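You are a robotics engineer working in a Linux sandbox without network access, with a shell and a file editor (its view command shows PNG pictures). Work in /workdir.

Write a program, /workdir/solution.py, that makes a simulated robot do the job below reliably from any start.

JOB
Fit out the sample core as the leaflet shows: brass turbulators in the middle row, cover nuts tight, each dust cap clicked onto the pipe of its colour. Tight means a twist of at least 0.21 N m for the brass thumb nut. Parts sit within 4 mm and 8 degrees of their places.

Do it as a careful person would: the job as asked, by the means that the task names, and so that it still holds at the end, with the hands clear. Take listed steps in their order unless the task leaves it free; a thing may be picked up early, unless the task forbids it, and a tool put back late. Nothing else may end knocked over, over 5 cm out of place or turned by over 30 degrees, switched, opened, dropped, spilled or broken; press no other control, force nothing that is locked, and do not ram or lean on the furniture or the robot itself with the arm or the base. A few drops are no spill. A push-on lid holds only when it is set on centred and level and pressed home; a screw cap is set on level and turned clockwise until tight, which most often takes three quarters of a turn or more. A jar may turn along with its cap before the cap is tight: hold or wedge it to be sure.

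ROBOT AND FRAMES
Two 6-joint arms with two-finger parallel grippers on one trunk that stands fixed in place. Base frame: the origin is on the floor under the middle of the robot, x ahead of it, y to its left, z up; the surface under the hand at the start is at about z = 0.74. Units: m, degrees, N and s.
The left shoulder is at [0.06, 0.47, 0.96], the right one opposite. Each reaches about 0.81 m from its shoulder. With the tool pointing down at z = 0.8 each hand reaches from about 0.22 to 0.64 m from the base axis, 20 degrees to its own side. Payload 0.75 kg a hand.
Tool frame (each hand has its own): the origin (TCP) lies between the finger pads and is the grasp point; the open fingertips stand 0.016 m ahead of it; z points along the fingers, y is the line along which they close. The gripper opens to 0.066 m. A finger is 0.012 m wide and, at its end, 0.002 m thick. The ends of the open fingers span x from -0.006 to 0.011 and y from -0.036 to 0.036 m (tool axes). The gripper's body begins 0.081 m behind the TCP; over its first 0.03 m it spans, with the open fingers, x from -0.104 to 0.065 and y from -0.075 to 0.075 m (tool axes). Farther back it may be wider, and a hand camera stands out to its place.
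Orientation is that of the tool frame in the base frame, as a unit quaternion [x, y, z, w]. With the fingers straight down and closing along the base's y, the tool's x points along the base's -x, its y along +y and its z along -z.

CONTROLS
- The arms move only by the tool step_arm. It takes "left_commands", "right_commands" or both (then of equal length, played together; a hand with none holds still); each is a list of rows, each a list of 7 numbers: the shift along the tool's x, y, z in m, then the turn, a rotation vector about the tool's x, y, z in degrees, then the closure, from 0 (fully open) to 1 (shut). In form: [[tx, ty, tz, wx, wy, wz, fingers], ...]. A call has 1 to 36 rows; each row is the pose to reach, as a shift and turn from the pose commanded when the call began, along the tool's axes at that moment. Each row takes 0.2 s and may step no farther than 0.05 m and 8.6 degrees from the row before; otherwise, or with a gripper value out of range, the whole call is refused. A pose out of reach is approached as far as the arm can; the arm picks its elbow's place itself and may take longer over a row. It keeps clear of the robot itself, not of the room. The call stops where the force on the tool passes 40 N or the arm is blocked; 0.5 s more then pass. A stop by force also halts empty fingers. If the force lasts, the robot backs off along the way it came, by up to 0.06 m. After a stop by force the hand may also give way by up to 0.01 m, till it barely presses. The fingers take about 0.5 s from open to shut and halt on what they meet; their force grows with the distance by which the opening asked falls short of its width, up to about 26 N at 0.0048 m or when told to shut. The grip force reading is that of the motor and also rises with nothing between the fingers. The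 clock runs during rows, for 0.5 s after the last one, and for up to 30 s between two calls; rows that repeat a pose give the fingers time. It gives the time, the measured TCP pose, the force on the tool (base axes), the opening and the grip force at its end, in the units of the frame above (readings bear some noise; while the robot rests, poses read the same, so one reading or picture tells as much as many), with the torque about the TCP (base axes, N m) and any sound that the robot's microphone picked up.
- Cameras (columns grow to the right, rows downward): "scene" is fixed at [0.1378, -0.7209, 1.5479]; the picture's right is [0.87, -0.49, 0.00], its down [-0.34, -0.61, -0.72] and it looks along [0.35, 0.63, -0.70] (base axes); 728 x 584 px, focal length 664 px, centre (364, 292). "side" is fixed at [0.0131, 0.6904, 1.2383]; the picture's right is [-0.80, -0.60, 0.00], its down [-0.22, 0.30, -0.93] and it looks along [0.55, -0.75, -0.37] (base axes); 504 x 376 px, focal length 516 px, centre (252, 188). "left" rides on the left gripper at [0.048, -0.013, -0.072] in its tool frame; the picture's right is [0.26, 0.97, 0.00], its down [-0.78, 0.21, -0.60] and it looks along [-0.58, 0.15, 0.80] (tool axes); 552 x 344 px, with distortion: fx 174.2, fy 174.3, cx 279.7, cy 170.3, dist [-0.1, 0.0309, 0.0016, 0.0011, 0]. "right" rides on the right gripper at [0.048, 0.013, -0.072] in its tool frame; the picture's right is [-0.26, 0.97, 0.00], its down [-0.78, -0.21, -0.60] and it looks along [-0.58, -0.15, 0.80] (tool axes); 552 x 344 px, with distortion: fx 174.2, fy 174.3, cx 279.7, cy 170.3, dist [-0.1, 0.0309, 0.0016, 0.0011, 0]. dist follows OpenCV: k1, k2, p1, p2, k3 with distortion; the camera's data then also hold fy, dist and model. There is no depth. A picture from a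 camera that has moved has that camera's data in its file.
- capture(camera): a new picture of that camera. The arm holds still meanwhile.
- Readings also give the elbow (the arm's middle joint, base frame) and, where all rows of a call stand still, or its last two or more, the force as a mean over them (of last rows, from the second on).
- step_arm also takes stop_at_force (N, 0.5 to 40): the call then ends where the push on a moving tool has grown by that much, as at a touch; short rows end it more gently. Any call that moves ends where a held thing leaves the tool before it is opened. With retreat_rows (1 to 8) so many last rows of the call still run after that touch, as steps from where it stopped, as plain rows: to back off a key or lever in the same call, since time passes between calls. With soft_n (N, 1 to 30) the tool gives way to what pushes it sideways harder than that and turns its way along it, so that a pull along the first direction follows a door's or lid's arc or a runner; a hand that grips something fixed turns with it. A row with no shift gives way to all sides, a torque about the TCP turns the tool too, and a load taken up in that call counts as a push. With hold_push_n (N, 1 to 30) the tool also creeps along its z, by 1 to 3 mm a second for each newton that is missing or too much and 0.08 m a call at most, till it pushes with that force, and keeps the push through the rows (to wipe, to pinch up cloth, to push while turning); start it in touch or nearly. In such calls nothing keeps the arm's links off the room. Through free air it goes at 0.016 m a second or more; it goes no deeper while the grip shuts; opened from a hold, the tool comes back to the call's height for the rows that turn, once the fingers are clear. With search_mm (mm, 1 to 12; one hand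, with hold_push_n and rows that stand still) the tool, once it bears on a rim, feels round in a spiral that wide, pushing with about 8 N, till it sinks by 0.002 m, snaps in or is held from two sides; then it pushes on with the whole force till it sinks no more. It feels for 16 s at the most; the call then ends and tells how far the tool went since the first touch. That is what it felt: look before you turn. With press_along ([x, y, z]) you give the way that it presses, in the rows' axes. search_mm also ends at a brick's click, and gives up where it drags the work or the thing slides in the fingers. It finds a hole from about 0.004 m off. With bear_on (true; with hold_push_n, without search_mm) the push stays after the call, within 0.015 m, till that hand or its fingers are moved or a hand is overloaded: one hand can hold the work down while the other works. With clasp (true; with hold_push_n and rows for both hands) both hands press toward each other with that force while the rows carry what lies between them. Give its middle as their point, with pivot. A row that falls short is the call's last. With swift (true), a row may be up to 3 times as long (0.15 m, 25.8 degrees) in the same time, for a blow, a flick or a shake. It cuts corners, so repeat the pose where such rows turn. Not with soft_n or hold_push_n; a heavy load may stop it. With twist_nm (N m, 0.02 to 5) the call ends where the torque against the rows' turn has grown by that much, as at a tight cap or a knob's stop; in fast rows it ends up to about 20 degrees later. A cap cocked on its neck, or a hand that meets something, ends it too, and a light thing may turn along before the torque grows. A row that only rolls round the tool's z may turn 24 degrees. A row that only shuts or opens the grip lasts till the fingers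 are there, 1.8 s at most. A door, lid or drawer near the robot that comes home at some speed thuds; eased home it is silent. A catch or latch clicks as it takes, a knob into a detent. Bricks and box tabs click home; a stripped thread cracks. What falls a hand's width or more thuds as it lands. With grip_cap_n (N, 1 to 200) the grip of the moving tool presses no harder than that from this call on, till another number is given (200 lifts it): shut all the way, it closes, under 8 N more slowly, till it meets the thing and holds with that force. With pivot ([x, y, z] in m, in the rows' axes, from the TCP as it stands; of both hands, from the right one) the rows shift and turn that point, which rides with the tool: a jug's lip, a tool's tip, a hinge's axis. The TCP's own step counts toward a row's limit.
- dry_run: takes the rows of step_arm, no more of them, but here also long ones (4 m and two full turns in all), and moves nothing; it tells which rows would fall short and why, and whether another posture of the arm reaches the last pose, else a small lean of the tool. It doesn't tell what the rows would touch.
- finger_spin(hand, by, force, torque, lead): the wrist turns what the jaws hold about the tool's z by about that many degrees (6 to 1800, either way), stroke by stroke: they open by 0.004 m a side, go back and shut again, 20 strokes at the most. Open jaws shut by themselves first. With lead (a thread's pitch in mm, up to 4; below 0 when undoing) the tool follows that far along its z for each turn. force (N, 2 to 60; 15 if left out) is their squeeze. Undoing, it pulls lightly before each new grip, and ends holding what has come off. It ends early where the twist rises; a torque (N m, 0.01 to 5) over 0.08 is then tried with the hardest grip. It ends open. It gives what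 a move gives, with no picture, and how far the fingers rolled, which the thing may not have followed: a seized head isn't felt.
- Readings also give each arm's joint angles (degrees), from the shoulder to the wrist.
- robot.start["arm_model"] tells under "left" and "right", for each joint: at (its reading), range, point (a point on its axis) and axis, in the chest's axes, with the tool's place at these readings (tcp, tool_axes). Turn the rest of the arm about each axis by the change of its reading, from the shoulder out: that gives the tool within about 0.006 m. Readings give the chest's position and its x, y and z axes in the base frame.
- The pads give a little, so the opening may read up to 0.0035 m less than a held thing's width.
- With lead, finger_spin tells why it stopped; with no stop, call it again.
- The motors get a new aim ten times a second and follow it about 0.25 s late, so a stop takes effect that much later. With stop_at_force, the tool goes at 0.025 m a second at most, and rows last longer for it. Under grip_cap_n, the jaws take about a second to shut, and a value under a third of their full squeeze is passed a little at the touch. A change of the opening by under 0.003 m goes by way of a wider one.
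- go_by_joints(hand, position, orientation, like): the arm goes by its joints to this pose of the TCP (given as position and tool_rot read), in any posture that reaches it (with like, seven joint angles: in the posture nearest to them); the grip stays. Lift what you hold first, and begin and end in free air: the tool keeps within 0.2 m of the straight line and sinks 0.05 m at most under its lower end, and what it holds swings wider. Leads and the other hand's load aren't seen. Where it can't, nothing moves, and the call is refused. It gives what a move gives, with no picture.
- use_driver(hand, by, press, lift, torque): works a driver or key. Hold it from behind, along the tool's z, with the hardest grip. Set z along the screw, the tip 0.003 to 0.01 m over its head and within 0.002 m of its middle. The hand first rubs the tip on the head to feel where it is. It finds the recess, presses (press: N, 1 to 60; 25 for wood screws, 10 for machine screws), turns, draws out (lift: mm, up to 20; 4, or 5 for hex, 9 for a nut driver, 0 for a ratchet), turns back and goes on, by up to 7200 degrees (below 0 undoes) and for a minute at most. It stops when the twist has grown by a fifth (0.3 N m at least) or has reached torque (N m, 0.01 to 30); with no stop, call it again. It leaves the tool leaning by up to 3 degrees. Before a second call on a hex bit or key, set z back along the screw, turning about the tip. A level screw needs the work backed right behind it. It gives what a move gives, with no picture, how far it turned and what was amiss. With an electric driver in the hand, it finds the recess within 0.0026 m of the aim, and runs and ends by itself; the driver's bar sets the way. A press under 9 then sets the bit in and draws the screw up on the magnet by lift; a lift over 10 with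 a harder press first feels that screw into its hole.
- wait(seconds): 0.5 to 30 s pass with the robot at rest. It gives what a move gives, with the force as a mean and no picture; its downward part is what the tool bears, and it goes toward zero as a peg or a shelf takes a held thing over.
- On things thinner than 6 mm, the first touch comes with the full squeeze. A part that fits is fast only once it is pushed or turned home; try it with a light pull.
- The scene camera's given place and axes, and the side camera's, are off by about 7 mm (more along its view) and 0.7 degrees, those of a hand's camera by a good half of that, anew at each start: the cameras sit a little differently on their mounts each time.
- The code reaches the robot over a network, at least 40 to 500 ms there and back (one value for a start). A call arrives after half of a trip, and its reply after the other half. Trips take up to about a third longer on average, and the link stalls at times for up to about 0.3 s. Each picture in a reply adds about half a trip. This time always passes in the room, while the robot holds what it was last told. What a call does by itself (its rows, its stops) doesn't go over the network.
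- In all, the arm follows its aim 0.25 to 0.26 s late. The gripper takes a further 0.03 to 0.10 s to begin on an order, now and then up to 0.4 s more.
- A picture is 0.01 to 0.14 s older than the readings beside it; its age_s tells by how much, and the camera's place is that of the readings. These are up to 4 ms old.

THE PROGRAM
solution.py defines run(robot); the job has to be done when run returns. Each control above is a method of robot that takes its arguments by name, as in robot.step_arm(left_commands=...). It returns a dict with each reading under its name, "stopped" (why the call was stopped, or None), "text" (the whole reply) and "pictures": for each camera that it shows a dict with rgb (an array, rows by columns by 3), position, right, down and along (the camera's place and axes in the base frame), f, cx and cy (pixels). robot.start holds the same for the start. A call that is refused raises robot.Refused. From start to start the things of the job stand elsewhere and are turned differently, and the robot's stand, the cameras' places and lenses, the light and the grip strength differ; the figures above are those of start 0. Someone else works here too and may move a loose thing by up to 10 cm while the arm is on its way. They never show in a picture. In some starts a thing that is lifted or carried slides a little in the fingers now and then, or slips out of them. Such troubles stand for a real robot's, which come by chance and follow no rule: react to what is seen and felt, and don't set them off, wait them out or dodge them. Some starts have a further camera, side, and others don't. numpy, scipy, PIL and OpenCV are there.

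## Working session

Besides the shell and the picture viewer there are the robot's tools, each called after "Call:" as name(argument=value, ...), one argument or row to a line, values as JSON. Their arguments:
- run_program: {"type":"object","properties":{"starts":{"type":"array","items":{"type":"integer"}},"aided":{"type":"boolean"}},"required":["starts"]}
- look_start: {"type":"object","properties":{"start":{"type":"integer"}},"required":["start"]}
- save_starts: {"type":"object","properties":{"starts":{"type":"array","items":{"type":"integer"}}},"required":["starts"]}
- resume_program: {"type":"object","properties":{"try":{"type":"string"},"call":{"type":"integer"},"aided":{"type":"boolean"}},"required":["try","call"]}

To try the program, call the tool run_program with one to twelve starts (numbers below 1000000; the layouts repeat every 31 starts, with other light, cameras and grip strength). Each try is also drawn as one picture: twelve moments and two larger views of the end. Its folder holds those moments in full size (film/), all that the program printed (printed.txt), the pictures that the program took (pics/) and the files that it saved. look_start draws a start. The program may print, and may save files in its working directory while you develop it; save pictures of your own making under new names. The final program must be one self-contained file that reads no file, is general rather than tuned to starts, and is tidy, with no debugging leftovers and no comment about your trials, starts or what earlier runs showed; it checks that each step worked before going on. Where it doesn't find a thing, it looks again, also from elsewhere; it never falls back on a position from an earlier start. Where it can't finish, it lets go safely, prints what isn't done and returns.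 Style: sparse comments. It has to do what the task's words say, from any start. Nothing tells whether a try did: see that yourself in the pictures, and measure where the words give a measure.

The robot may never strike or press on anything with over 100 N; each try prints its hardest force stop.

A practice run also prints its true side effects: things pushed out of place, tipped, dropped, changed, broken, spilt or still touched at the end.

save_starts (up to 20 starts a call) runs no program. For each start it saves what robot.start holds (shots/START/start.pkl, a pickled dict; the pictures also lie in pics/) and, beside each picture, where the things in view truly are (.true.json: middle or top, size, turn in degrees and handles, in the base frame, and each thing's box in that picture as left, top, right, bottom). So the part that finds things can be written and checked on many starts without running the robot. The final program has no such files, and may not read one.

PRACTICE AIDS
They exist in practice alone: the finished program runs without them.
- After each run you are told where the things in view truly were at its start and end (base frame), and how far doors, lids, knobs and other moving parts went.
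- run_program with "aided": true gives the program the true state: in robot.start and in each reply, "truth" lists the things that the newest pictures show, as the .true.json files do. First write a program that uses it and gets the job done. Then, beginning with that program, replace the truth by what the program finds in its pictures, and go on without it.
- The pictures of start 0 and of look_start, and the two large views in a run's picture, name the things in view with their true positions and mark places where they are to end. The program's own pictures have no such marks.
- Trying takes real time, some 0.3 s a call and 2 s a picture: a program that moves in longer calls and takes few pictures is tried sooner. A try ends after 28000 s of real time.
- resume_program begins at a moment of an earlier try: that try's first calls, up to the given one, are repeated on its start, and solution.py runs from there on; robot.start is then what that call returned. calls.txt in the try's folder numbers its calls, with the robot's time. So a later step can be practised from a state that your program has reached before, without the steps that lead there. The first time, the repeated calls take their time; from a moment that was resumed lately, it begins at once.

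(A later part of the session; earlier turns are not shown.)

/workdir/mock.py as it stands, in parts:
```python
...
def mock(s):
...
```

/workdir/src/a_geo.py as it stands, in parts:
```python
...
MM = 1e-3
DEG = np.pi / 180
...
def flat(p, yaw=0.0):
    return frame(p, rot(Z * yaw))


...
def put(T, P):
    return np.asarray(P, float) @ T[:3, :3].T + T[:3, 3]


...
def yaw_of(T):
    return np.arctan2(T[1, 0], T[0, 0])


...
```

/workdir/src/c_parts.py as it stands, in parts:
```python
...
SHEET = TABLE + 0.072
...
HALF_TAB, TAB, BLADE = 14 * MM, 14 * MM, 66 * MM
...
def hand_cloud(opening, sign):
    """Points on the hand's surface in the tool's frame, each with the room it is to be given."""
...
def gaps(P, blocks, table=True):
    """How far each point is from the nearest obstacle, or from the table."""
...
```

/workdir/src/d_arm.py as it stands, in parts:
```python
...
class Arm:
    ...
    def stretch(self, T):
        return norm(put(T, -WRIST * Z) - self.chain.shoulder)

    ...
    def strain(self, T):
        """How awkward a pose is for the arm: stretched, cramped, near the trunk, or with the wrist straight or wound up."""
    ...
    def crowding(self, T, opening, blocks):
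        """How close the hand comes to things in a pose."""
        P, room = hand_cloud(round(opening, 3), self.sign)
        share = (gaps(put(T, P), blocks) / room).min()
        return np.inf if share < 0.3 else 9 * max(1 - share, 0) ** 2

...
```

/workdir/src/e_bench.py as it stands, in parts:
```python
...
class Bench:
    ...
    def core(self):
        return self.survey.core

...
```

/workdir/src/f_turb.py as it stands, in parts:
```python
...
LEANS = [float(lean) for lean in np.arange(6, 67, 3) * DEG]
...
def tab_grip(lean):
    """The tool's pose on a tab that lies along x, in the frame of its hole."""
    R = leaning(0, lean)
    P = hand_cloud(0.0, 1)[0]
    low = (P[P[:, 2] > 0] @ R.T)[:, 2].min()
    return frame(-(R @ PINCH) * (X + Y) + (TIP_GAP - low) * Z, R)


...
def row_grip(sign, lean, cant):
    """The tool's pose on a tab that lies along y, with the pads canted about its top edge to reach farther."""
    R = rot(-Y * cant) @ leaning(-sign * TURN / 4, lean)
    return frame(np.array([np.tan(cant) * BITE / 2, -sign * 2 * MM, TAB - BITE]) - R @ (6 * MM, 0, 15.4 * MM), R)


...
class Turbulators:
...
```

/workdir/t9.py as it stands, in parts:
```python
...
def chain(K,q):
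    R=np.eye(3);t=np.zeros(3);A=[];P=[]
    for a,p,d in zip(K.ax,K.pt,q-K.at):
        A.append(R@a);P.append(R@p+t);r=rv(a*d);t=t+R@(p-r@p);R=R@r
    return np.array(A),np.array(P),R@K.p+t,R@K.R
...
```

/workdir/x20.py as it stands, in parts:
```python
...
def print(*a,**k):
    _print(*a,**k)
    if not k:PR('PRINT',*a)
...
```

```bash
cd /workdir && cat > t98.py <<'E'
from mock import *
B=mock(4);T=Turbulators(B);B.busy=B.left
print(B.left.chain.shoulder,B.core[:3,3])
for n,(tube,off) in enumerate(zip(T.tubes,(-40,32,60,38))):
  for off in (off,-off):
    blocks=T.blocks(tube.p,tube)
    for arm in B.arms:
        row=[]
        for lean in LEANS[10:]+[69*DEG,72*DEG]:
            P=[flat(tube.p,yaw_of(B.core)+t*off*DEG)@tab_grip(lean) for t in np.linspace(1,0,5)]
            s=max(arm.strain(p) for p in P);c=max(arm.crowding(p,2*HALF_TAB+6*MM,blocks) for p in P)
            row.append('%2.0f:%3.0f/%3.0f'%(lean/DEG,s,c))
        print(n,off,arm.side[0],' '.join(row))
  tube.metal='steel';tube.yaw=T.along
E
python t98.py
```

```text
[0.06 0.47 0.96] [0.63 0.03 0.81]
0 -40 l 36:inf/inf 39:inf/inf 42:inf/inf 45:inf/inf 48:inf/inf 51:inf/inf 54:inf/inf 57:inf/inf 60:inf/inf 63:inf/inf 66:inf/inf 69:inf/inf 72:inf/inf
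0 -40 r 36:inf/inf 39:inf/inf 42:inf/inf 45:inf/inf 48:inf/inf 51:inf/inf 54:inf/inf 57:inf/inf 60:inf/inf 63:inf/inf 66:inf/inf 69:inf/inf 72:inf/inf
0 40 l 36:inf/inf 39:inf/inf 42:inf/inf 45:inf/inf 48:inf/inf 51:inf/inf 54:inf/inf 57:inf/inf 60:inf/inf 63:inf/inf 66:inf/inf 69:inf/inf 72:inf/inf
0 40 r 36:inf/inf 39:inf/inf 42:inf/inf 45:inf/inf 48:inf/inf 51:inf/inf 54:inf/inf 57:inf/inf 60:inf/inf 63:inf/inf 66:inf/inf 69:inf/inf 72:inf/inf
1 32 l 36:inf/inf 39:inf/inf 42:inf/inf 45:inf/inf 48:inf/inf 51:inf/inf 54:inf/inf 57:inf/inf 60:inf/inf 63:inf/inf 66:inf/inf 69:inf/inf 72:inf/inf
1 32 r 36:inf/inf 39:inf/inf 42:inf/inf 45:inf/inf 48:inf/inf 51:inf/inf 54:inf/inf 57:inf/inf 60:inf/inf 63:inf/inf 66:inf/inf 69:inf/inf 72:inf/inf
1 -32 l 36:inf/inf 39:inf/inf 42:inf/inf 45:inf/inf 48:inf/inf 51:inf/inf 54:inf/  4 57:inf/  3 60:inf/inf 63:inf/inf 66:inf/inf 69:inf/inf 72:inf/inf
1 -32 r 36:inf/inf 39:inf/inf 42:inf/inf 45:inf/inf 48:inf/inf 51:inf/inf 54:inf/  4 57:inf/  3 60:inf/inf 63:inf/inf 66:inf/inf 69:inf/inf 72:inf/inf
2 60 l 36:inf/inf 39:inf/inf 42:inf/inf 45:inf/inf 48:inf/inf 51:inf/inf 54:inf/inf 57:inf/inf 60:inf/inf 63:inf/inf 66:inf/inf 69:inf/inf 72:inf/inf
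2 60 r 36:inf/inf 39:inf/inf 42:inf/inf 45:inf/inf 48:inf/inf 51:inf/inf 54:inf/inf 57:inf/inf 60:inf/inf 63:inf/inf 66:inf/inf 69:inf/inf 72:inf/inf
2 -60 l 36:inf/inf 39:inf/inf 42:inf/inf 45:inf/inf 48:inf/inf 51:inf/inf 54:inf/inf 57:inf/inf 60:inf/inf 63:inf/inf 66:inf/inf 69:inf/inf 72:inf/inf
2 -60 r 36:inf/inf 39:inf/inf 42:inf/inf 45:inf/inf 48:inf/inf 51:inf/inf 54:inf/inf 57:inf/inf 60:inf/inf 63:inf/inf 66:inf/inf 69:inf/inf 72:inf/inf
3 38 l 36:inf/inf 39:inf/inf 42:inf/inf 45:inf/inf 48:inf/inf 51:inf/inf 54:inf/inf 57:inf/inf 60:inf/inf 63:inf/inf 66:inf/inf 69:inf/inf 72:inf/inf
3 38 r 36:inf/inf 39:inf/inf 42:inf/inf 45:inf/inf 48:inf/inf 51:inf/inf 54:inf/inf 57:inf/inf 60:inf/inf 63:inf/inf 66:inf/inf 69:inf/inf 72:inf/inf
3 -38 l 36:inf/inf 39:inf/inf 42:inf/inf 45:inf/inf 48:inf/inf 51:  5/inf 54:  5/inf 57: 10/inf 60: 11/inf 63:  8/inf 66:  4/inf 69:  2/inf 72:  2/inf
3 -38 r 36:inf/inf 39:inf/inf 42:inf/inf 45:inf/inf 48:inf/inf 51:inf/inf 54:inf/inf 57:inf/inf 60:inf/inf 63:inf/inf 66:inf/inf 69:inf/inf 72:inf/inf
```

```bash
cd /workdir && cat > t99.py <<'E'
from mock import *
B=mock(4);B.survey.core=flat([.635,.03,SHEET]);T=Turbulators(B);B.busy=B.left
names=['sheet','stud+','stud-','pipe+','pipe-','pipes','l1','l2','l3','rack']
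for n,tube in enumerate(T.tubes[:4]):
    blocks=T.blocks(tube.p,tube);row=flat(tube.p,0)
    for arm in B.arms:
        res=[]
        for lean in np.arange(20,70,2)*DEG:
          for cant in np.arange(20,62,2)*DEG:
            G=row@row_grip(arm.sign,float(lean),float(cant));s=arm.strain(G)
            if s<np.inf:
                P,room=hand_cloud(0.003,arm.sign);g=gaps(put(G,P),blocks);k=(g/room).argmin()
                j=int(np.argmin([gaps(put(G,P[k:k+1]),[b],False)[0] for b in blocks]))
                res.append((-(g/room)[k],round(lean/DEG),round(cant/DEG),round(s,1),round(g[k]*1e3,1),np.round(P[k]*1e3).tolist(),names[j] if j<len(names) else 'tab',round(arm.stretch(G),3)))
        res.sort()
        print(n,arm.side,len(res))
        for r in res[:3]:print('    %.2f'%-r[0],r[1:])
    tube.metal='steel';tube.yaw=T.along
E
python t99.py; sed -n 225,283p src/c_parts.py
```

```text
0 left 0
0 right 86
    0.07 (38, 50, 5.3, np.float64(0.5), [0.0, 2.0, -34.0], 'sheet', 0.574)
    0.03 (36, 56, 10.3, np.float64(0.2), [0.0, -2.0, -40.0], 'sheet', 0.567)
    0.03 (38, 48, 4.7, np.float64(0.2), [18.0, 23.0, -22.0], 'sheet', 0.577)
1 left 3
    -0.41 (34, 58, 15.4, np.float64(-4.5), [24.0, -66.0, -81.0], 'sheet', 0.575)
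    -0.60 (36, 58, 14.3, np.float64(-6.6), [24.0, -66.0, -81.0], 'sheet', 0.574)
    -0.61 (34, 60, 18.4, np.float64(-6.7), [24.0, -57.0, -81.0], 'sheet', 0.573)
1 right 0
2 left 167
    1.46 (24, 40, 6.0, np.float64(5.1), [6.0, -5.0, 15.0], 'sheet', 0.59)
    1.43 (22, 42, 5.4, np.float64(5.0), [6.0, -5.0, 15.0], 'sheet', 0.588)
    1.42 (24, 42, 4.4, np.float64(15.6), [45.0, -10.0, -70.0], 'sheet', 0.586)
2 right 0
3 left 262
    0.13 (40, 26, 6.3, np.float64(0.8), [18.0, -23.0, -22.0], 'sheet', 0.591)
    0.10 (40, 28, 4.4, np.float64(0.7), [18.0, -23.0, -22.0], 'sheet', 0.586)
    0.08 (42, 28, 4.4, np.float64(0.6), [0.0, -15.0, -34.0], 'sheet', 0.585)
3 right 0
                e.line(*finger_points(opening, side, ends), out, LIGHT, -0.5, step)
        return e
    return model


FINGER_HULLS = [[(-2, 0, 15.5), (6, 0, 15.5), (8, 3, 15), (-2, 3, 15), (15.5, 17.5, -20), (17, 3, -20),
                 (-26, 6, -50), (-27, 8, -58), (17, 3, -50)],
                [(15.5, 18, -22), (16, 4, -22), (18, 26, -33), (18, 5, -31), (22.5, 32, -43), (23, 6, -42),
                 (24, 33, -53), (20, 8, -68), (20, 33, -68), (-25, 8, -68), (-25, 33, -68)]]


def filled(points):
    """The points, and more along every line between two of them."""
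    t = np.linspace(0, 1, 6)[:, None, None, None]
    return (points[:, None] * t + points[None] * (1 - t)).reshape(-1, 3)


@functools.cache
def hand_cloud(opening, sign):
    """Points on the hand's surface in the tool's frame, each with the room it is to be given."""
    def rim(z, x0, x1, y0, y1):
        return [(x, y, z) for x in (x0, (x0 + x1) / 2, x1) for y in np.linspace(y0, y1, 2 + int((y1 - y0) / 9))]

    zs = np.r_[15.4:-20:-3.0, -22:-80:-6.0]
    knots = (-80, -53, -43, -20, 12, 15.4)
    sections = zip(zs, *(np.interp(zs, knots, v) for v in ((-25, -26, -23, -15, -3, -2), (22, 24, 23, 17, 8.6, 6),
                                                           (0, 0, 0, 0, 0, 0), (33, 33, 32, 20, 4.5, 3))))
    finger = [point for section in sections for point in rim(*section)]
    rest = (rim(-81, -24, 24, -75, 75) + rim(-105, -24, 24, -75, 75)
            + rim(-81, -104, -60, -25, 25) + rim(-111, -104, -60, -25, 25)
            + rim(-130, -40, 40, -40, 40) + rim(-165, -40, 40, -40, 40)
            + [(x, y - 14 * sign, z) for depth, reach in ((-70, 58), (-82, 66), (-94, 62))
               for x, y, z in rim(depth, 32, reach, -13, 13)])
    P = np.vstack([finger_points(opening, side, finger) for side in (-1, 1)] + [np.array(rest) * MM])
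    return P, np.interp(P[:, 2], (-0.07, 0.012), (11 * MM, 3.5 * MM))


def block(T, half, top, radius=0.0):
    """An obstacle that stands on the table: a box with rounded sides, up to a height above its frame."""
    return [T[0, 3], T[1, 3], yaw_of(T), half[0], half[1], radius, T[2, 3] + top]


def corners(obstacle):
    x, y, yaw, hx, hy, radius, top = obstacle
    return put(flat([x, y, 0], yaw), np.vstack([ring(radius, 8) + (i * hx, j * hy, z)
                                                for i in (-1, 1) for j in (-1, 1) for z in (TABLE, top)]))


def gaps(P, blocks, table=True):
    """How far each point is from the nearest obstacle, or from the table."""
    x, y, yaw, hx, hy, radius, top = np.array(blocks).T
    dx, dy = P[:, :1] - x, P[:, 1:2] - y
    u = np.abs(dx * np.cos(yaw) + dy * np.sin(yaw)) - hx
    v = np.abs(dy * np.cos(yaw) - dx * np.sin(yaw)) - hy
    side = np.hypot(np.maximum(u, 0), np.maximum(v, 0)) + np.minimum(np.maximum(u, v), 0) - radius
    over = P[:, 2:] - top
    gap = np.hypot(np.maximum(side, 0), np.maximum(over, 0)) + np.minimum(np.maximum(side, over), 0)
    return np.minimum(gap.min(1), P[:, 2] - TABLE) if table else side.min(1)
```

```bash
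cd /workdir && grep -vE "  mv |TAB|BLADE|SQUARE|PINCH|MOVE" runs/054_start126/log.txt | awk -F'[][]' '$2>=560 && $2<=800' | sed -E 's/ +/ /g' | cut -c1-190 | head -90; cat src/h_small.py
```

```text
[561] >> step_arm stopped in row 11 (right hand): the torque grew by the amount asked; the commanded pose is now the measured one ['stopped in row 11 (right hand): the torque grew by the amo
[562] NOTE stroke 2169 61 True 0.15 [ 1.16 1.31 -4.8 ] op 26.1 Fo [-5. -3. -6.] M [0.2, -0.21, -0.02] lag [-0.01 -0.3 0.15] []
[566] NOTE stroke 2201 33 False 0.50 [ 0.5 2.12 -5.39] op 26.2 Fo [12. 7. -0.] M [-0.01, 0.22, 0.26] lag [ 0.18 -0.31 1.04] []
[570] NOTE stroke 2234 32 False 0.50 [ 0.8 1.45 -5.1 ] op 27.0 Fo [ 9. 5. -2.] M [0.03, 0.15, 0.39] lag [ 0.19 -0.12 1.45] []
[574] NOTE stroke 2267 33 False 0.50 [ 1.09 1.56 -5.22] op 27.0 Fo [12. 8. 0.] M [-0.01, 0.19, 0.17] lag [0.02 0.42 0.86] []
[578] NOTE stroke 2299 33 False 0.50 [ 0.53 2.24 -5.94] op 26.4 Fo [10. 6. -1.] M [-0.04, 0.18, 0.19] lag [-0.15 -1. 0.87] []
[582] NOTE stroke 2332 32 False 0.50 [ 0.68 1.47 -5.91] op 26.9 Fo [11. 6. -0.] M [-0.17, 0.1, 0.34] lag [ 0.06 -0.03 1.62] []
[586] NOTE stroke 2364 33 False 0.50 [ 1.23 1.64 -5.44] op 26.9 Fo [10. 5. -2.] M [-0.04, 0.21, 0.19] lag [ 0.2 -0.36 1. ] []
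[590] >> step_arm stopped in row 3 (right hand): the torque grew by the amount asked; the commanded pose is now the measured one ['stopped in row 3 (right hand): the torque grew by the amoun
[591] NOTE stroke 2371 6 True 0.23 [-0.52 0.97 -5.09] op 26.3 Fo [-7. -4. -7.] M [0.18, -0.13, -0.04] lag [ 0. -0.33 0.24] []
[594] DONE Nut t 1148.6 []
[596] SIGHT thumb nut [348.04 -23.16] d 0.16 [ 1 10 62 2 -15 -12 21 -9 -25 2] t1 yaw 156 [-0.81 -2.42] []
[596] PICK thumb nut left [347.23 -25.58 753.8 ] t1 yaw 156 lean -36 az 156
[600] SIGHT thumb nut [347.23 -25.58] d 0.15 [-23 -15 52 -19 -23 -14 -8 -9 -19 50] t1 yaw 157 [0.49 2.2 ] []
[607] PUT [290. -20. 749.75] t0 yaw -130 lean 54 az 230
[608] >> step_arm stopped in row 4 (left hand): the held thing left the tool; the commanded pose is now the measured one ['stopped in row 4 (left hand): the held thing left the tool; the com
[609] TROUBLE Slipped('a part slipped from the left hand')
[611] PRINT Trying again: a part slipped from the left hand
[614] SIGHT thumb nut [319.7 -4.59] d 0.31 [31 61 17 23 17 21 7 36 36 27] t2 yaw -0 [-0.65 2.29] []
[614] SIGHT blue cap [ 577.7 -202.59] d 0.36 [-21 -33 -17 -6 5 7 8 -2 4 1] None []
[616] SIGHT thumb nut [319.05 -2.3 ] d 0.15 [ 37 49 -26 -21 -11 -17 -25 9 -17 -24] t2 yaw 0 [-0.53 -1.02] []
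[616] PICK thumb nut right [318.52 -3.32 745.25] t2 yaw 0 lean -36 az 280
[619] SIGHT thumb nut [318.52 -3.32] d 0.14 [ 59 47 -24 -22 -18 -31 -24 -24 -31 -25] t0 yaw 0 [0.13 0.03] []
[619] TROUBLE Slipped('the thumb nut is not as it was seen')
[621] PRINT Trying again: the thumb nut is not as it was seen
[621] PICK thumb nut left [318.65 -3.29 749.75] t0 yaw 0 lean 45 az -86
[624] SIGHT thumb nut [318.65 -3.29] d 0.12 [ 22 66 -21 -28 -57 -41 -39 -40 -14 -17] t2 yaw 0 [-0.05 1.41] []
[624] TROUBLE Slipped('the thumb nut is not as it was seen')
[626] PRINT Trying again: the thumb nut is not as it was seen
[628] SIGHT thumb nut [318.6 -1.88] d 0.16 [ 15 53 -18 -20 -18 -9 -10 -11 -12 -19] t2 yaw 0 [ 0.38 -0.15] []
[628] PICK thumb nut right [318.99 -2.02 745.25] t2 yaw 0 lean 54 az 120
[631] SIGHT thumb nut [318.99 -2.02] d 0.11 [-11 53 -55 -33 -62 -45 -49 -31 -41 -41] t2 yaw 0 [-0.6 -1.25] []
[638] PUT [290. -20. 753.8] t1 yaw 100 lean -36 az 280
[641] HOVER [291.76 -31.18 760.34] [-0.08 -0.14 0.32 -0.08 0.59 -0. ] [(31, 0.82), (33, 0.85)]
[651] SIGHT thumb nut [290. -20.] d 0.15 [ 11 23 40 4 -1 54 60 10 -18 -1] t1 yaw -81 [-2.94 -0.45] []
[651] PICK thumb nut right [287.06 -20.45 753.8 ] t1 yaw -81 lean 54 az 99
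[654] SIGHT thumb nut [287.06 -20.45] d 0.11 [-24 -20 27 -16 -23 -6 35 -9 -14 3] t1 yaw -78 [-0.19 0.02] []
[662] PUT [290. -20. 749.75] t0 yaw -80 lean -36 az 280
[665] HOVER [292.51 -27.43 755.24] [ 0.68 -0.23 -0.03 -0.04 0.87 -0. ] [(26, 0.57), (27, 0.59)]
[672] PICK thumb nut left [290. -20. 749.75] t0 yaw 280 lean 45 az -125
[675] SIGHT thumb nut [290. -20.] d 0.13 [-16 64 -55 -29 -36 -29 -21 -43 -54 -33] t2 yaw -80 [-0.43 2.63] []
[675] TROUBLE Slipped('the thumb nut is not as it was seen')
[677] PRINT Trying again: the thumb nut is not as it was seen
[679] SIGHT thumb nut [289.57 -17.37] d 0.16 [ 15 53 -23 -15 -16 0 1 5 -20 -27] t2 yaw -80 [ 0.26 -0.93] []
[679] PICK thumb nut left [289.82 -18.3 745.25] t2 yaw -80 lean -36 az 40
[682] SIGHT thumb nut [289.82 -18.3 ] d 0.15 [ 49 53 -20 -20 -12 -25 -30 -11 -22 -25] t2 yaw -80 [0.85 0.72] []
[689] PUT [290. -20. 753.8] t1 yaw -100 lean 54 az 260
[692] HOVER [291.83 -9.21 761.38] [ 1.25 0.3 -0.1 0.06 0.76 -0. ] [(32, 0.71), (36, 0.78)]
[701] SIGHT thumb nut [290. -20.] d 0.16 [ 34 7 42 11 -12 1 48 -2 -23 -6] t1 yaw -98 [ 0.5 -0.25] []
[701] PICK thumb nut right [290.5 -20.25 753.8 ] t1 yaw -98 lean 54 az 82
[704] SIGHT thumb nut [290.5 -20.25] d 0.11 [ -4 -28 45 23 -6 -19 37 -16 -9 -1] t1 yaw -98 [-0.41 -2.03] []
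[711] TROUBLE Slipped('a part slipped from the right hand')
[713] PRINT Trying again: a part slipped from the right hand
[715] SIGHT thumb nut [283.7 -50.59] d 0.28 [35 47 1 -2 5 -4 16 16 15 10] t2 yaw 0 [-0.49 1.94] []
[715] SIGHT blue cap [ 577.7 -202.59] d 0.36 [ 8 4 -11 -5 6 5 9 4 3 3] None []
[717] SIGHT thumb nut [283.21 -48.65] d 0.15 [ 15 51 -36 -31 -23 -15 -10 -12 -10 -12] t2 yaw 0 [-0.41 -0.95] []
[717] PICK thumb nut left [282.8 -49.6 745.25] t2 yaw 0 lean -36 az 80
[720] SIGHT thumb nut [282.8 -49.6] d 0.15 [ 51 53 -14 -19 -24 -25 -25 -25 -23 -20] t2 yaw -0 [0.94 2.52] []
[728] PUT [290. -20. 753.8] t1 yaw -100 lean 54 az 260
[731] HOVER [292.16 -10.15 761.4 ] [2.19 0.95 0.06 0.94 2.75 0.03] [(29, 0.62), (35, 0.73)]
[740] SIGHT thumb nut [290. -20.] d 0.16 [ 22 6 41 6 -18 -5 50 4 -13 -4] t1 yaw 82 [-0.31 0.72] []
[740] PICK thumb nut left [289.69 -19.28 753.8 ] t1 yaw 82 lean -36 az 82
[743] SIGHT thumb nut [289.69 -19.28] d 0.15 [-25 -25 7 -12 -21 55 51 51 -17 -4] t1 yaw -100 [ 0.73 -0.46] []
[743] TROUBLE Slipped('the thumb nut is not as it was seen')
[745] PRINT Trying again: the thumb nut is not as it was seen
[747] SIGHT thumb nut [290.43 -19.75] d 0.16 [ 30 7 50 -13 -18 48 48 48 0 6] t1 yaw -98 [-0.61 0.08] []
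[747] PICK thumb nut right [289.81 -19.67 753.8 ] t1 yaw -98 lean 54 az 82
[750] SIGHT thumb nut [289.81 -19.67] d 0.11 [ 4 -32 49 -3 -11 -16 33 -18 -9 -1] t1 yaw -98 [-0.35 -2.62] []
[758] PUT [290. -20. 749.75] t0 yaw -80 lean -36 az 280
[761] HOVER [291.83 -26.85 756.03] [ 0.87 -0.27 -0.09 -0. 0. -0. ] [(40, 0.85), (39, 0.83)]
[768] PICK thumb nut left [290. -20. 749.75] t0 yaw 280 lean 45 az -150
[771] SIGHT thumb nut [290. -20.] d 0.13 [ 70 -1 -24 -23 -44 -31 -31 -23 -21 0] t0 yaw -80 [1.73 3.8 ] []
[781] HOVER [529.12 18.62 867.45] [-0.01 0.1 0.32 0.02 -0.02 -0. ] [(28, 0.82), (32, 0.94)]
[781] APPEARS [ 0.29 -1.02 0.36 0.32 -0.53 -0.98] 89 0.70
[788] NOTE docked [0.3 0.96 0.12] op 26.8 Fo [ 2. -3. 4.] M [0.11, 0.09, 0.17] lag [-0.14 0.02 -0.12] []
[790] NOTE first [-0.91 -1.04 -1.15] op 26.3 Fo [-11. 5. 2.] M [-0.16, -0.13, 0.19] lag [ 0.11 -0.09 -0.12] []
[793] NOTE span 0.5 [-1. -1.11 -1.14] op 26.3 Fo [-12. 6. -0.] M [-0.16, -0.06, 0.2] lag [ 0.05 -0.04 -0.11] []


# ---------------------------------------------------------------- nuts and caps

PITCH, TIGHT = 1.25 * MM, 0.21
FORWARD, BACKWARD = 54 * DEG, -36 * DEG


@functools.cache
def side_grip(lean, depth):
    """The tool's pose on an upright round thing, in the frame of its top face, with the fingertips this far down it."""
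    T = tab_grip(lean)
    return frame(-(T[:3, :3] @ PAD) * (X + Y) + (T[2, 3] - TIP_GAP - depth) * Z, T[:3, :3])


def circling(radius):
    """A level path that winds out to a radius and back."""
    return [radius * np.sin(a / 4) ** 2 * heading(a) for a in np.linspace(0, 2 * TURN, 21 if radius else 1)]


class Fitting:
    """A nut or a cap on its way from the table to the top of a post; its frame is in its top face."""

    def __init__(self, bench, kind, post):
        self.bench, self.kind, self.post = bench, kind, post
        self.top = put(bench.core, post)
        self.wide, self.azimuths = 2 * kind.radius + 0.014, np.arange(0, 360, 10) * DEG
        self.arm = self.held = None
        self.misses = []

    def grip(self, lean):
        return side_grip(lean, self.depth)

    def grip_on(self, part, azimuth, lean):
        """The tool's pose on a loose part."""
        tips = (self.kind.height - self.depth, self.kind.radius - 6.5 * MM, 2.5 * MM)[part.turns]
        return flat([*part.p[:2], part.floor + tips], azimuth) @ side_grip(lean, 0.0)

    def veiled(self, arm, part, azimuth, lean):
        """How much of a part is hidden from the hand that waits over it."""
        eye = (self.grip_on(part, azimuth, lean) @ arm.mount)[:3, 3] + 0.04 * Z
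        return part.veiled(eye, self.bench.all_blocks(part))

    def drawback(self, arm, part, lean, azimuth):
        """What speaks against a grip: a poor view, or its likeness to one that has failed."""
        return 12 * self.veiled(arm, part, azimuth, lean) ** 2 + likeness(leaning(azimuth, lean), self.misses)

    def pick(self, arm, part, azimuth, lean):
        self.arm, bench = arm, self.bench
        self.misses.append(leaning(azimuth, lean))
        seen = self.veiled(arm, part, azimuth, lean) > 0.55 and bench.examine(part, True)
        bench.call_on(arm)
        arm.travel(shifted(self.grip_on(part, azimuth, lean), 0.04 * Z), bench.floor, self.wide)
        seen = seen or bench.confirm(part, arm.look(), True)
        bench.lying.remove(seen)
        azimuth += wrap(seen.yaw - part.yaw)
        arm.dock(self.grip_on(seen, azimuth, lean), [PAD], np.array([26, 14, 5, 0]) * MM, 0.8 * MM, 2)
        T = seen.T if seen.turns == 1 else Loose(self.kind, seen.p, azimuth, seen.turns).T
        across = put(inv(arm.tool) @ T, self.kind.rims)[:, 1]
        self.held = shifted(arm.take(T, self.kind.rims, np.ptp(across) - MM), -(across.min() + across.max()) / 2 * Y)
        self.misses.pop()
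        arm.go(shifted(arm.tool, 0.04 * Z), pace=0.012, hold=0)

    def hover(self, goal):
        """Brings the tool over a pose, and makes sure how the part lies in the fingers."""
        arm = self.arm
        arm.travel(shifted(goal, 0.025 * Z), self.bench.floor)
        view, T = arm.look(), inv(arm.mount) @ self.held
        across = np.maximum(1 - unit(inv(T)[:3, 3]) ** 2, 0.25)
        sigma = np.r_[across * (2 * MM, 0.4 * MM, 2 * MM), 0.5 * DEG, 2 * DEG, 1e-3]
        fits = [refine(view, self.kind.model, start, sigma)
                for start in (T, search(view, self.kind.model, T, np.diag(1.5 * sigma), MM, 200))]
        self.held = arm.mount @ max(fits, key=lambda fit: fit.count + 5 * (fit is fits[0])).T
        view.hide(put(inv(arm.mount) @ self.held, self.kind.rims), 2)
        return view

    def over(self, p, azimuth):
        """The tool's pose that stands the held part on a point."""
        return flat(p + self.kind.height * Z, azimuth) @ inv(self.held)

    def put_down(self, part, azimuth, lean):
        R = leaning(azimuth, lean)

        def goal():
            return frame(part.p - R @ put(self.held, -self.kind.wall / 2 * Z), R)

        self.hover(goal())
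        self.arm.dock(goal(), [PAD], np.array([14, 6, 1, -2, -3]) * MM, 3 * MM, 0)
        self.arm.let_go(self.wide, 0.04)
        self.bench.remember(part)

    def ways_to_move(self, part, righting):
        """Azimuth and lean of each grip on a part, the lean to put it down with, and how it lies to the hand then."""
        carries = [] if righting else [(lean, lean) for lean in np.arange(BACKWARD, 64 * DEG, 0.9 * self.azimuths[1])]
        for azimuth in part.yaw + np.arange(4) * TURN / 4 if part.turns == 1 else self.azimuths:
            for lean, after in [(BACKWARD, FORWARD), (FORWARD, BACKWARD)] + carries:
                x, y, z = np.rint(rot((lean - after) * Y) @ rot(-azimuth * Z) @ part.T[:3, 2]).astype(int)
                if lean == after or 1 - z < part.turns:
                    yield azimuth, lean, after, np.arctan2(y, x), 1 - z

    def plan_move_to(self, part, place, blocks):
        """How to bring a part to a place; one that has fallen over is given a quarter turn on the way, if it can be."""
        def effort(arm, part, azimuth, lean):
            return arm.effort(self.grip_on(part, azimuth, lean), self.wide, blocks) + ((lean - 20 * DEG) / (50 * DEG)) ** 2

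        @functools.cache
        def sequel(yaw, turns):
            return 8 + best(Loose(self.kind, place, yaw, turns), True)[0] if turns else 0

        @functools.cache
        def ending(arm, lean, skew, turns):
            ends = [(effort(arm, end, azimuth, lean), end, azimuth)
                    for azimuth in self.azimuths for end in [Loose(self.kind, place, azimuth + skew, turns)]]
            return min(((cost + sequel(round(end.yaw % TURN, 6) * (turns == 1), turns), end, azimuth, lean)
                        for cost, end, azimuth in ends if cost < np.inf), key=lambda end: end[0], default=(np.inf,))

        def best(part, righting):
            picks = [(effort(arm, part, azimuth, lean), arm, (part, azimuth, lean), then)
                     for arm in self.bench.arms for azimuth, lean, *then in self.ways_to_move(part, righting)]
            return min(((cost + end[0] + (0 if righting else self.drawback(arm, part, pick[2], pick[1])), arm, pick, end[1:])
                        for cost, arm, pick, then in picks if cost < np.inf for end in [ending(arm, *then)]),
                       key=lambda plan: plan[0], default=(np.inf,))

        return best(part, False)

    def plan_move(self, part):
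        blocks, plans = self.bench.all_blocks(part), []
        for place in [*self.bench.free_places(blocks)] + ([part.p] if part.turns else []):
            plans.append(self.plan_move_to(part, place, blocks))
            if plans[-1][0] < 8 + 8 * part.turns:
                break
        return min(plans, key=lambda plan: plan[0])

    def ferry(self, parts):
        """Moves one of the parts to a roomy place; in a tight spot the fingers open less and grip higher."""
        snug, plans = copy.copy(self), []
        snug.wide, snug.depth, snug.azimuths = self.wide - 6 * MM, self.depth - 3.5 * MM, np.arange(0, 360, 5) * DEG
        for mover in (self, snug):
            plans += [(cost + 2 * (mover is snug), mover, plan) for cost, *plan in map(mover.plan_move, parts)]
            cost, mover, plan = min(plans, key=lambda plan: plan[0])
            if cost < 10 + 8 * parts[0].turns:
                break
        if cost == np.inf:
            for part in parts:
                self.bench.doubt(part)
            raise Trouble("the %s is out of reach" % self.kind.name)
        mover.pick(plan[0], *plan[1])
        mover.put_down(*plan[2])

    def fetch(self):
        """Picks the part up with the arm and the lean that suit its place, and gives the azimuth to begin with.

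        A part that has fallen over, or that only the other arm reaches, is first set upright between the arms.
        """
        bench = self.bench
        bench.find_round(self.kind)
        ends = {(arm, lean): self.way_on(arm, lean) for arm in bench.arms for lean in LEANS}
        least = min(cost for cost, _ in ends.values())
        if least == np.inf:
            raise Trouble("the place of the %s is out of reach" % self.kind.name)
        for moves in range(5):
            parts = bench.find_round(self.kind)
            plans = [(cost + first, (arm, part, pick, lean), azimuth) for (arm, lean), (cost, azimuth) in ends.items()
                     if cost < least + 8 for part in parts if not part.turns
                     for first, pick in [arm.face(part.p + self.kind.wall / 2 * Z, self.grip(lean), bench.all_blocks(part),
                                                  lambda _: self.wide, functools.partial(self.drawback, arm, part, lean))]]
            cost, pick, azimuth = min(plans, key=lambda plan: plan[0], default=(np.inf, None, None))
            if cost < least + 10 or moves and cost < np.inf:
                self.pick(*pick)
                return azimuth
            self.ferry([bench.examine(part) if part.turns else part for part in parts])
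        raise Trouble("the %s does not come to stand within reach" % self.kind.name)

    def approach(self, azimuth):
        """Lowers the held part until it all but touches the post."""
        seat = frame((GASKET + COVER) * Z)
        cover = appears(self.hover(self.over(self.top, azimuth)), covered_model, self.bench.core @ seat)
        if cover is not None:
            self.top = put(cover @ inv(seat), self.post)
        self.arm.dock(self.over(self.top, azimuth), put(self.held, [-self.kind.height * Z]),
                      np.array([16, 10, 6, 4]) * MM, 0.5 * MM, 3)
        self.arm.go(self.over(self.top - MM * Z, azimuth), pace=0.003, hold=1, lag=KEPT)

    def rub(self, radius, azimuth, force):
        """Circles the held part on the post's top, bearing lightly on it."""
        self.arm.go(*[self.over(self.top + d - MM * Z, azimuth) for d in circling(radius)], pace=0.003, lag=KEPT, press=force)

    def foot(self):
        """Where the held part's foot is, from the post's top."""
        return put(self.arm.tool @ self.held, -self.kind.height * Z) - self.top


class Nut(Fitting):
    depth, turned = 10.5 * MM, None

    def arc(self, arm, lean):
        """The azimuths through which the hand can swing about the stud, clockwise."""
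        blocks, runs = self.bench.fixed_blocks(), [[]]
        for azimuth in arm.bearing(self.top) + np.arange(66, -67, -6) * DEG:
            T = flat(self.top + 6 * MM * Z, azimuth) @ self.grip(lean)
            if arm.bowed(T) and arm.strain(shifted(T, 0.012 * Z)) < 3.3 and arm.crowding(T, self.wide, blocks) < 1:
                runs[-1].append(azimuth)
            else:
                runs.append([])
        return max(runs, key=len)

    def way_on(self, arm, lean):
        arc = self.arc(arm, lean)
        return (200 / len(arc) + (lean / (40 * DEG)) ** 2, arc) if len(arc) > 9 else (np.inf, None)

    def holds(self, azimuth):
        """Whether the stud keeps the nut from being shifted sideways."""
        feet = []
        for side in (1, -1, 0):
            self.arm.go(self.over(self.top + 5 * MM * side * heading(azimuth + TURN / 4), azimuth), pace=0.003, lag=KEPT)
            feet.append(self.foot())
        self.dbg('span %.1f' % (norm(feet[0] - feet[1]) / MM))
        return norm(feet[0] - feet[1]) < 5.5 * MM

    def start(self, arc):
        """Sets the nut on the stud, and turns it until the thread has taken it."""
        arm = self.arm
        for radius in np.array([0, 2.5, 3.5, 3, 4.5]) * MM:
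            self.approach(arc[0])
            self.rub(radius, arc[0], 2.5)
            arm.follow(arm.joints([self.over(self.top - MM * Z, azimuth) for azimuth in arc]), press=2.5)
            self.dbg('first')
            if self.holds(arc[-1]):
                self.turned = arc[0] - arc[-1]
                return arm.let_go(self.wide - 0.003)
        raise Trouble("a thumb nut does not take the thread")

    def stroke(self, arc, lean, twist):
        """Grips the nut at the start of an arc and turns it through that; True if this twist stops it."""
        arm, grip = self.arm, self.grip(lean)
        middle = self.top + (NUT - min(PITCH * self.turned / TURN, STUD - GASKET - COVER - MM) - MM) * Z
        now = arc[0] - (arc[0] + 0.5 - yaw_of(arm.tool @ inv(grip))) % TURN + 0.5
        back = np.linspace(now, arc[0], 2 + int(abs(now - arc[0]) / (7 * DEG)))
        arm.follow(arm.joints([flat(middle + MM * Z, azimuth) @ grip for azimuth in back]), 1 - (self.wide - 0.003) / OPEN)
        arm.grip(0, rows=3)
        if abs(arm.opening - 2 * NUT_RADIUS) > 6 * MM:
            self.turned = None
            raise Slipped("the thumb nut is not on its stud")
        A = arm.tool @ inv(grip)
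        arm.follow(arm.joints([flat(middle, azimuth) @ grip for azimuth in arc[1:]]), hold=1, twist_nm=twist)
        B, stopped = arm.tool @ inv(grip), "torque" in (arm.stopped or "")
        turn = wrap(yaw_of(A) - yaw_of(B))
        self.turned += turn
        if turn > 40 * DEG and not stopped:  # the gripped nut leads the hand round the stud's true axis
            R = rot(-turn * Z)[:2, :2]
            axis = np.linalg.solve(np.eye(2) - R, B[:2, 3] - R @ A[:2, 3])
            self.top[:2] += 0.6 * np.clip(axis - self.top[:2], -3 * MM, 3 * MM)
        self.dbg('stroke %.0f %.0f %s %.2f' % (self.turned / DEG, turn / DEG, stopped, twist))
        arm.grip(self.wide - 0.003, rows=2)
        return stopped

    def tighten(self):
        """Runs the nut down in long strokes, tightens it in short ones, and makes sure of the twist."""
        lean = min(LEANS, key=lambda lean: self.way_on(self.arm, lean)[0])
        arc = self.arc(self.arm, lean)
        if self.arm.tool[2, 3] > self.top[2] + 0.03:
            self.arm.travel(flat(self.top + NUT * Z, arc[0]) @ self.grip(lean), self.bench.floor, self.wide)
        shorts = [np.linspace(arc[0], arc[0] - 34 * DEG, 10) - ahead for ahead in np.array([0, 10, 20]) * DEG]
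        while self.turned < 6.05 * TURN:
            if self.stroke(arc, lean, 0.15) and self.turned > 5.6 * TURN:
                break
        for _ in range(4):
            for short in 2 * shorts:
                self.stroke(short, lean, 0.5)
            if any(self.stroke(short, lean, TIGHT + 0.02) for short in shorts):
                return
        raise Trouble("a thumb nut does not get tight")

    def fit(self):
        if self.turned is None:
            self.start(self.fetch())
        self.tighten()
        self.arm.let_go(self.wide, 0.04)
        self.bench.wanted.remove(self.kind)
        self.bench.standing.append(block(frame(self.top), (0, 0), 7 * MM, NUT_RADIUS))


class Cap(Fitting):
    depth, way = 9 * MM, None

    def __init__(self, bench, kind):
        super().__init__(bench, kind, bench.pipe_for(kind))

    def way_on(self, arm, lean):
        cost, azimuth = arm.face(self.top + 4 * MM * Z, self.grip(lean), self.bench.fixed_blocks(), lambda _: self.wide)
        return cost + (lean / (35 * DEG)) ** 2, azimuth

    def slip_on(self, azimuth):
        """Lowers the cap over the pipe, circling lightly while it rests on the rim."""
        for radius, force in ((0, 3), (2, 3.5), (3, 4.5), (4, 5.5), (5, 6.5)):
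            self.rub(radius * MM, azimuth, force)
            self.dbg('slip')
            if self.foot()[2] < -3 * MM:
                self.arm.go(self.over(self.top - 10 * MM * Z, azimuth), pace=0.003, lag=KEPT, press=2)
                self.dbg('on')
                if self.foot()[2] < -6.5 * MM:
                    return True
        return False

    def press(self, forces):
        """Presses down ever harder until the cap snaps on or the hand slides, then eases off short of a pull."""
        arm, start = self.arm, self.arm.tool
        for force in forces:
            arm.push(force)
            self.dbg('press %d' % force)
            if self.clicked() or norm((arm.tool - start)[:3, 3]) > 9 * MM:
                break
        arm.push(5)
        self.dbg('eased')

    def clicked(self):
        return self.arm.heard.rfind("snap") > self.arm.heard.rfind("pop")

    def thumb(self, azimuth, lean):
        """Presses on the cap's top with the shut fingertips; off its middle it cocks, so several spots are tried."""
        arm = self.arm
        for spot in [0 * Z, 0 * Z, *ring(2.5 * MM, 4)]:
            if self.clicked():
                break
            goal = tip_grip(self.top + spot + (CAP - 12 * MM) * Z, azimuth, lean, 0.0)
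            arm.travel(shifted(goal, 0.02 * Z), self.top[2] + 0.02, 0.0)
            arm.dock(goal, [PINCH], np.array([12, 6, 2, -2]) * MM, 2 * MM, 0)
            self.press((10, 16, 22))
            arm.go(shifted(arm.tool, 0.03 * Z), pace=0.012)

    def set_on(self, azimuth):
        """Presses the held cap on; one that does not click is drawn back and let go, so that it sits straight."""
        arm = self.arm
        for _ in range(3):
            arm.heard = ""
            self.approach(azimuth)
            if self.slip_on(azimuth):
                self.press((8, 12, 16, 20))
                if not self.clicked():
                    arm.go(shifted(arm.tool, min(8 * MM, -7 * MM - self.foot()[2]) * Z), pace=0.003)
                    self.dbg('again')
                arm.let_go(self.wide - 0.004, 0.04)
                self.dbg('released')
                return azimuth, np.arccos(-self.held[2, 2])
        raise Trouble("the %s does not go over its pipe" % self.kind.name)

    def fit(self):
        if self.way is None:
            self.way = self.set_on(self.fetch())
            self.bench.wanted.remove(self.kind)
            self.bench.standing.append(block(frame(self.top), (0, 0), CAP - 12 * MM, CAP_RADIUS))
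        self.thumb(*self.way)
        if not self.clicked():
            raise Trouble("the %s is on its pipe, but no click was heard" % self.kind.name)
```

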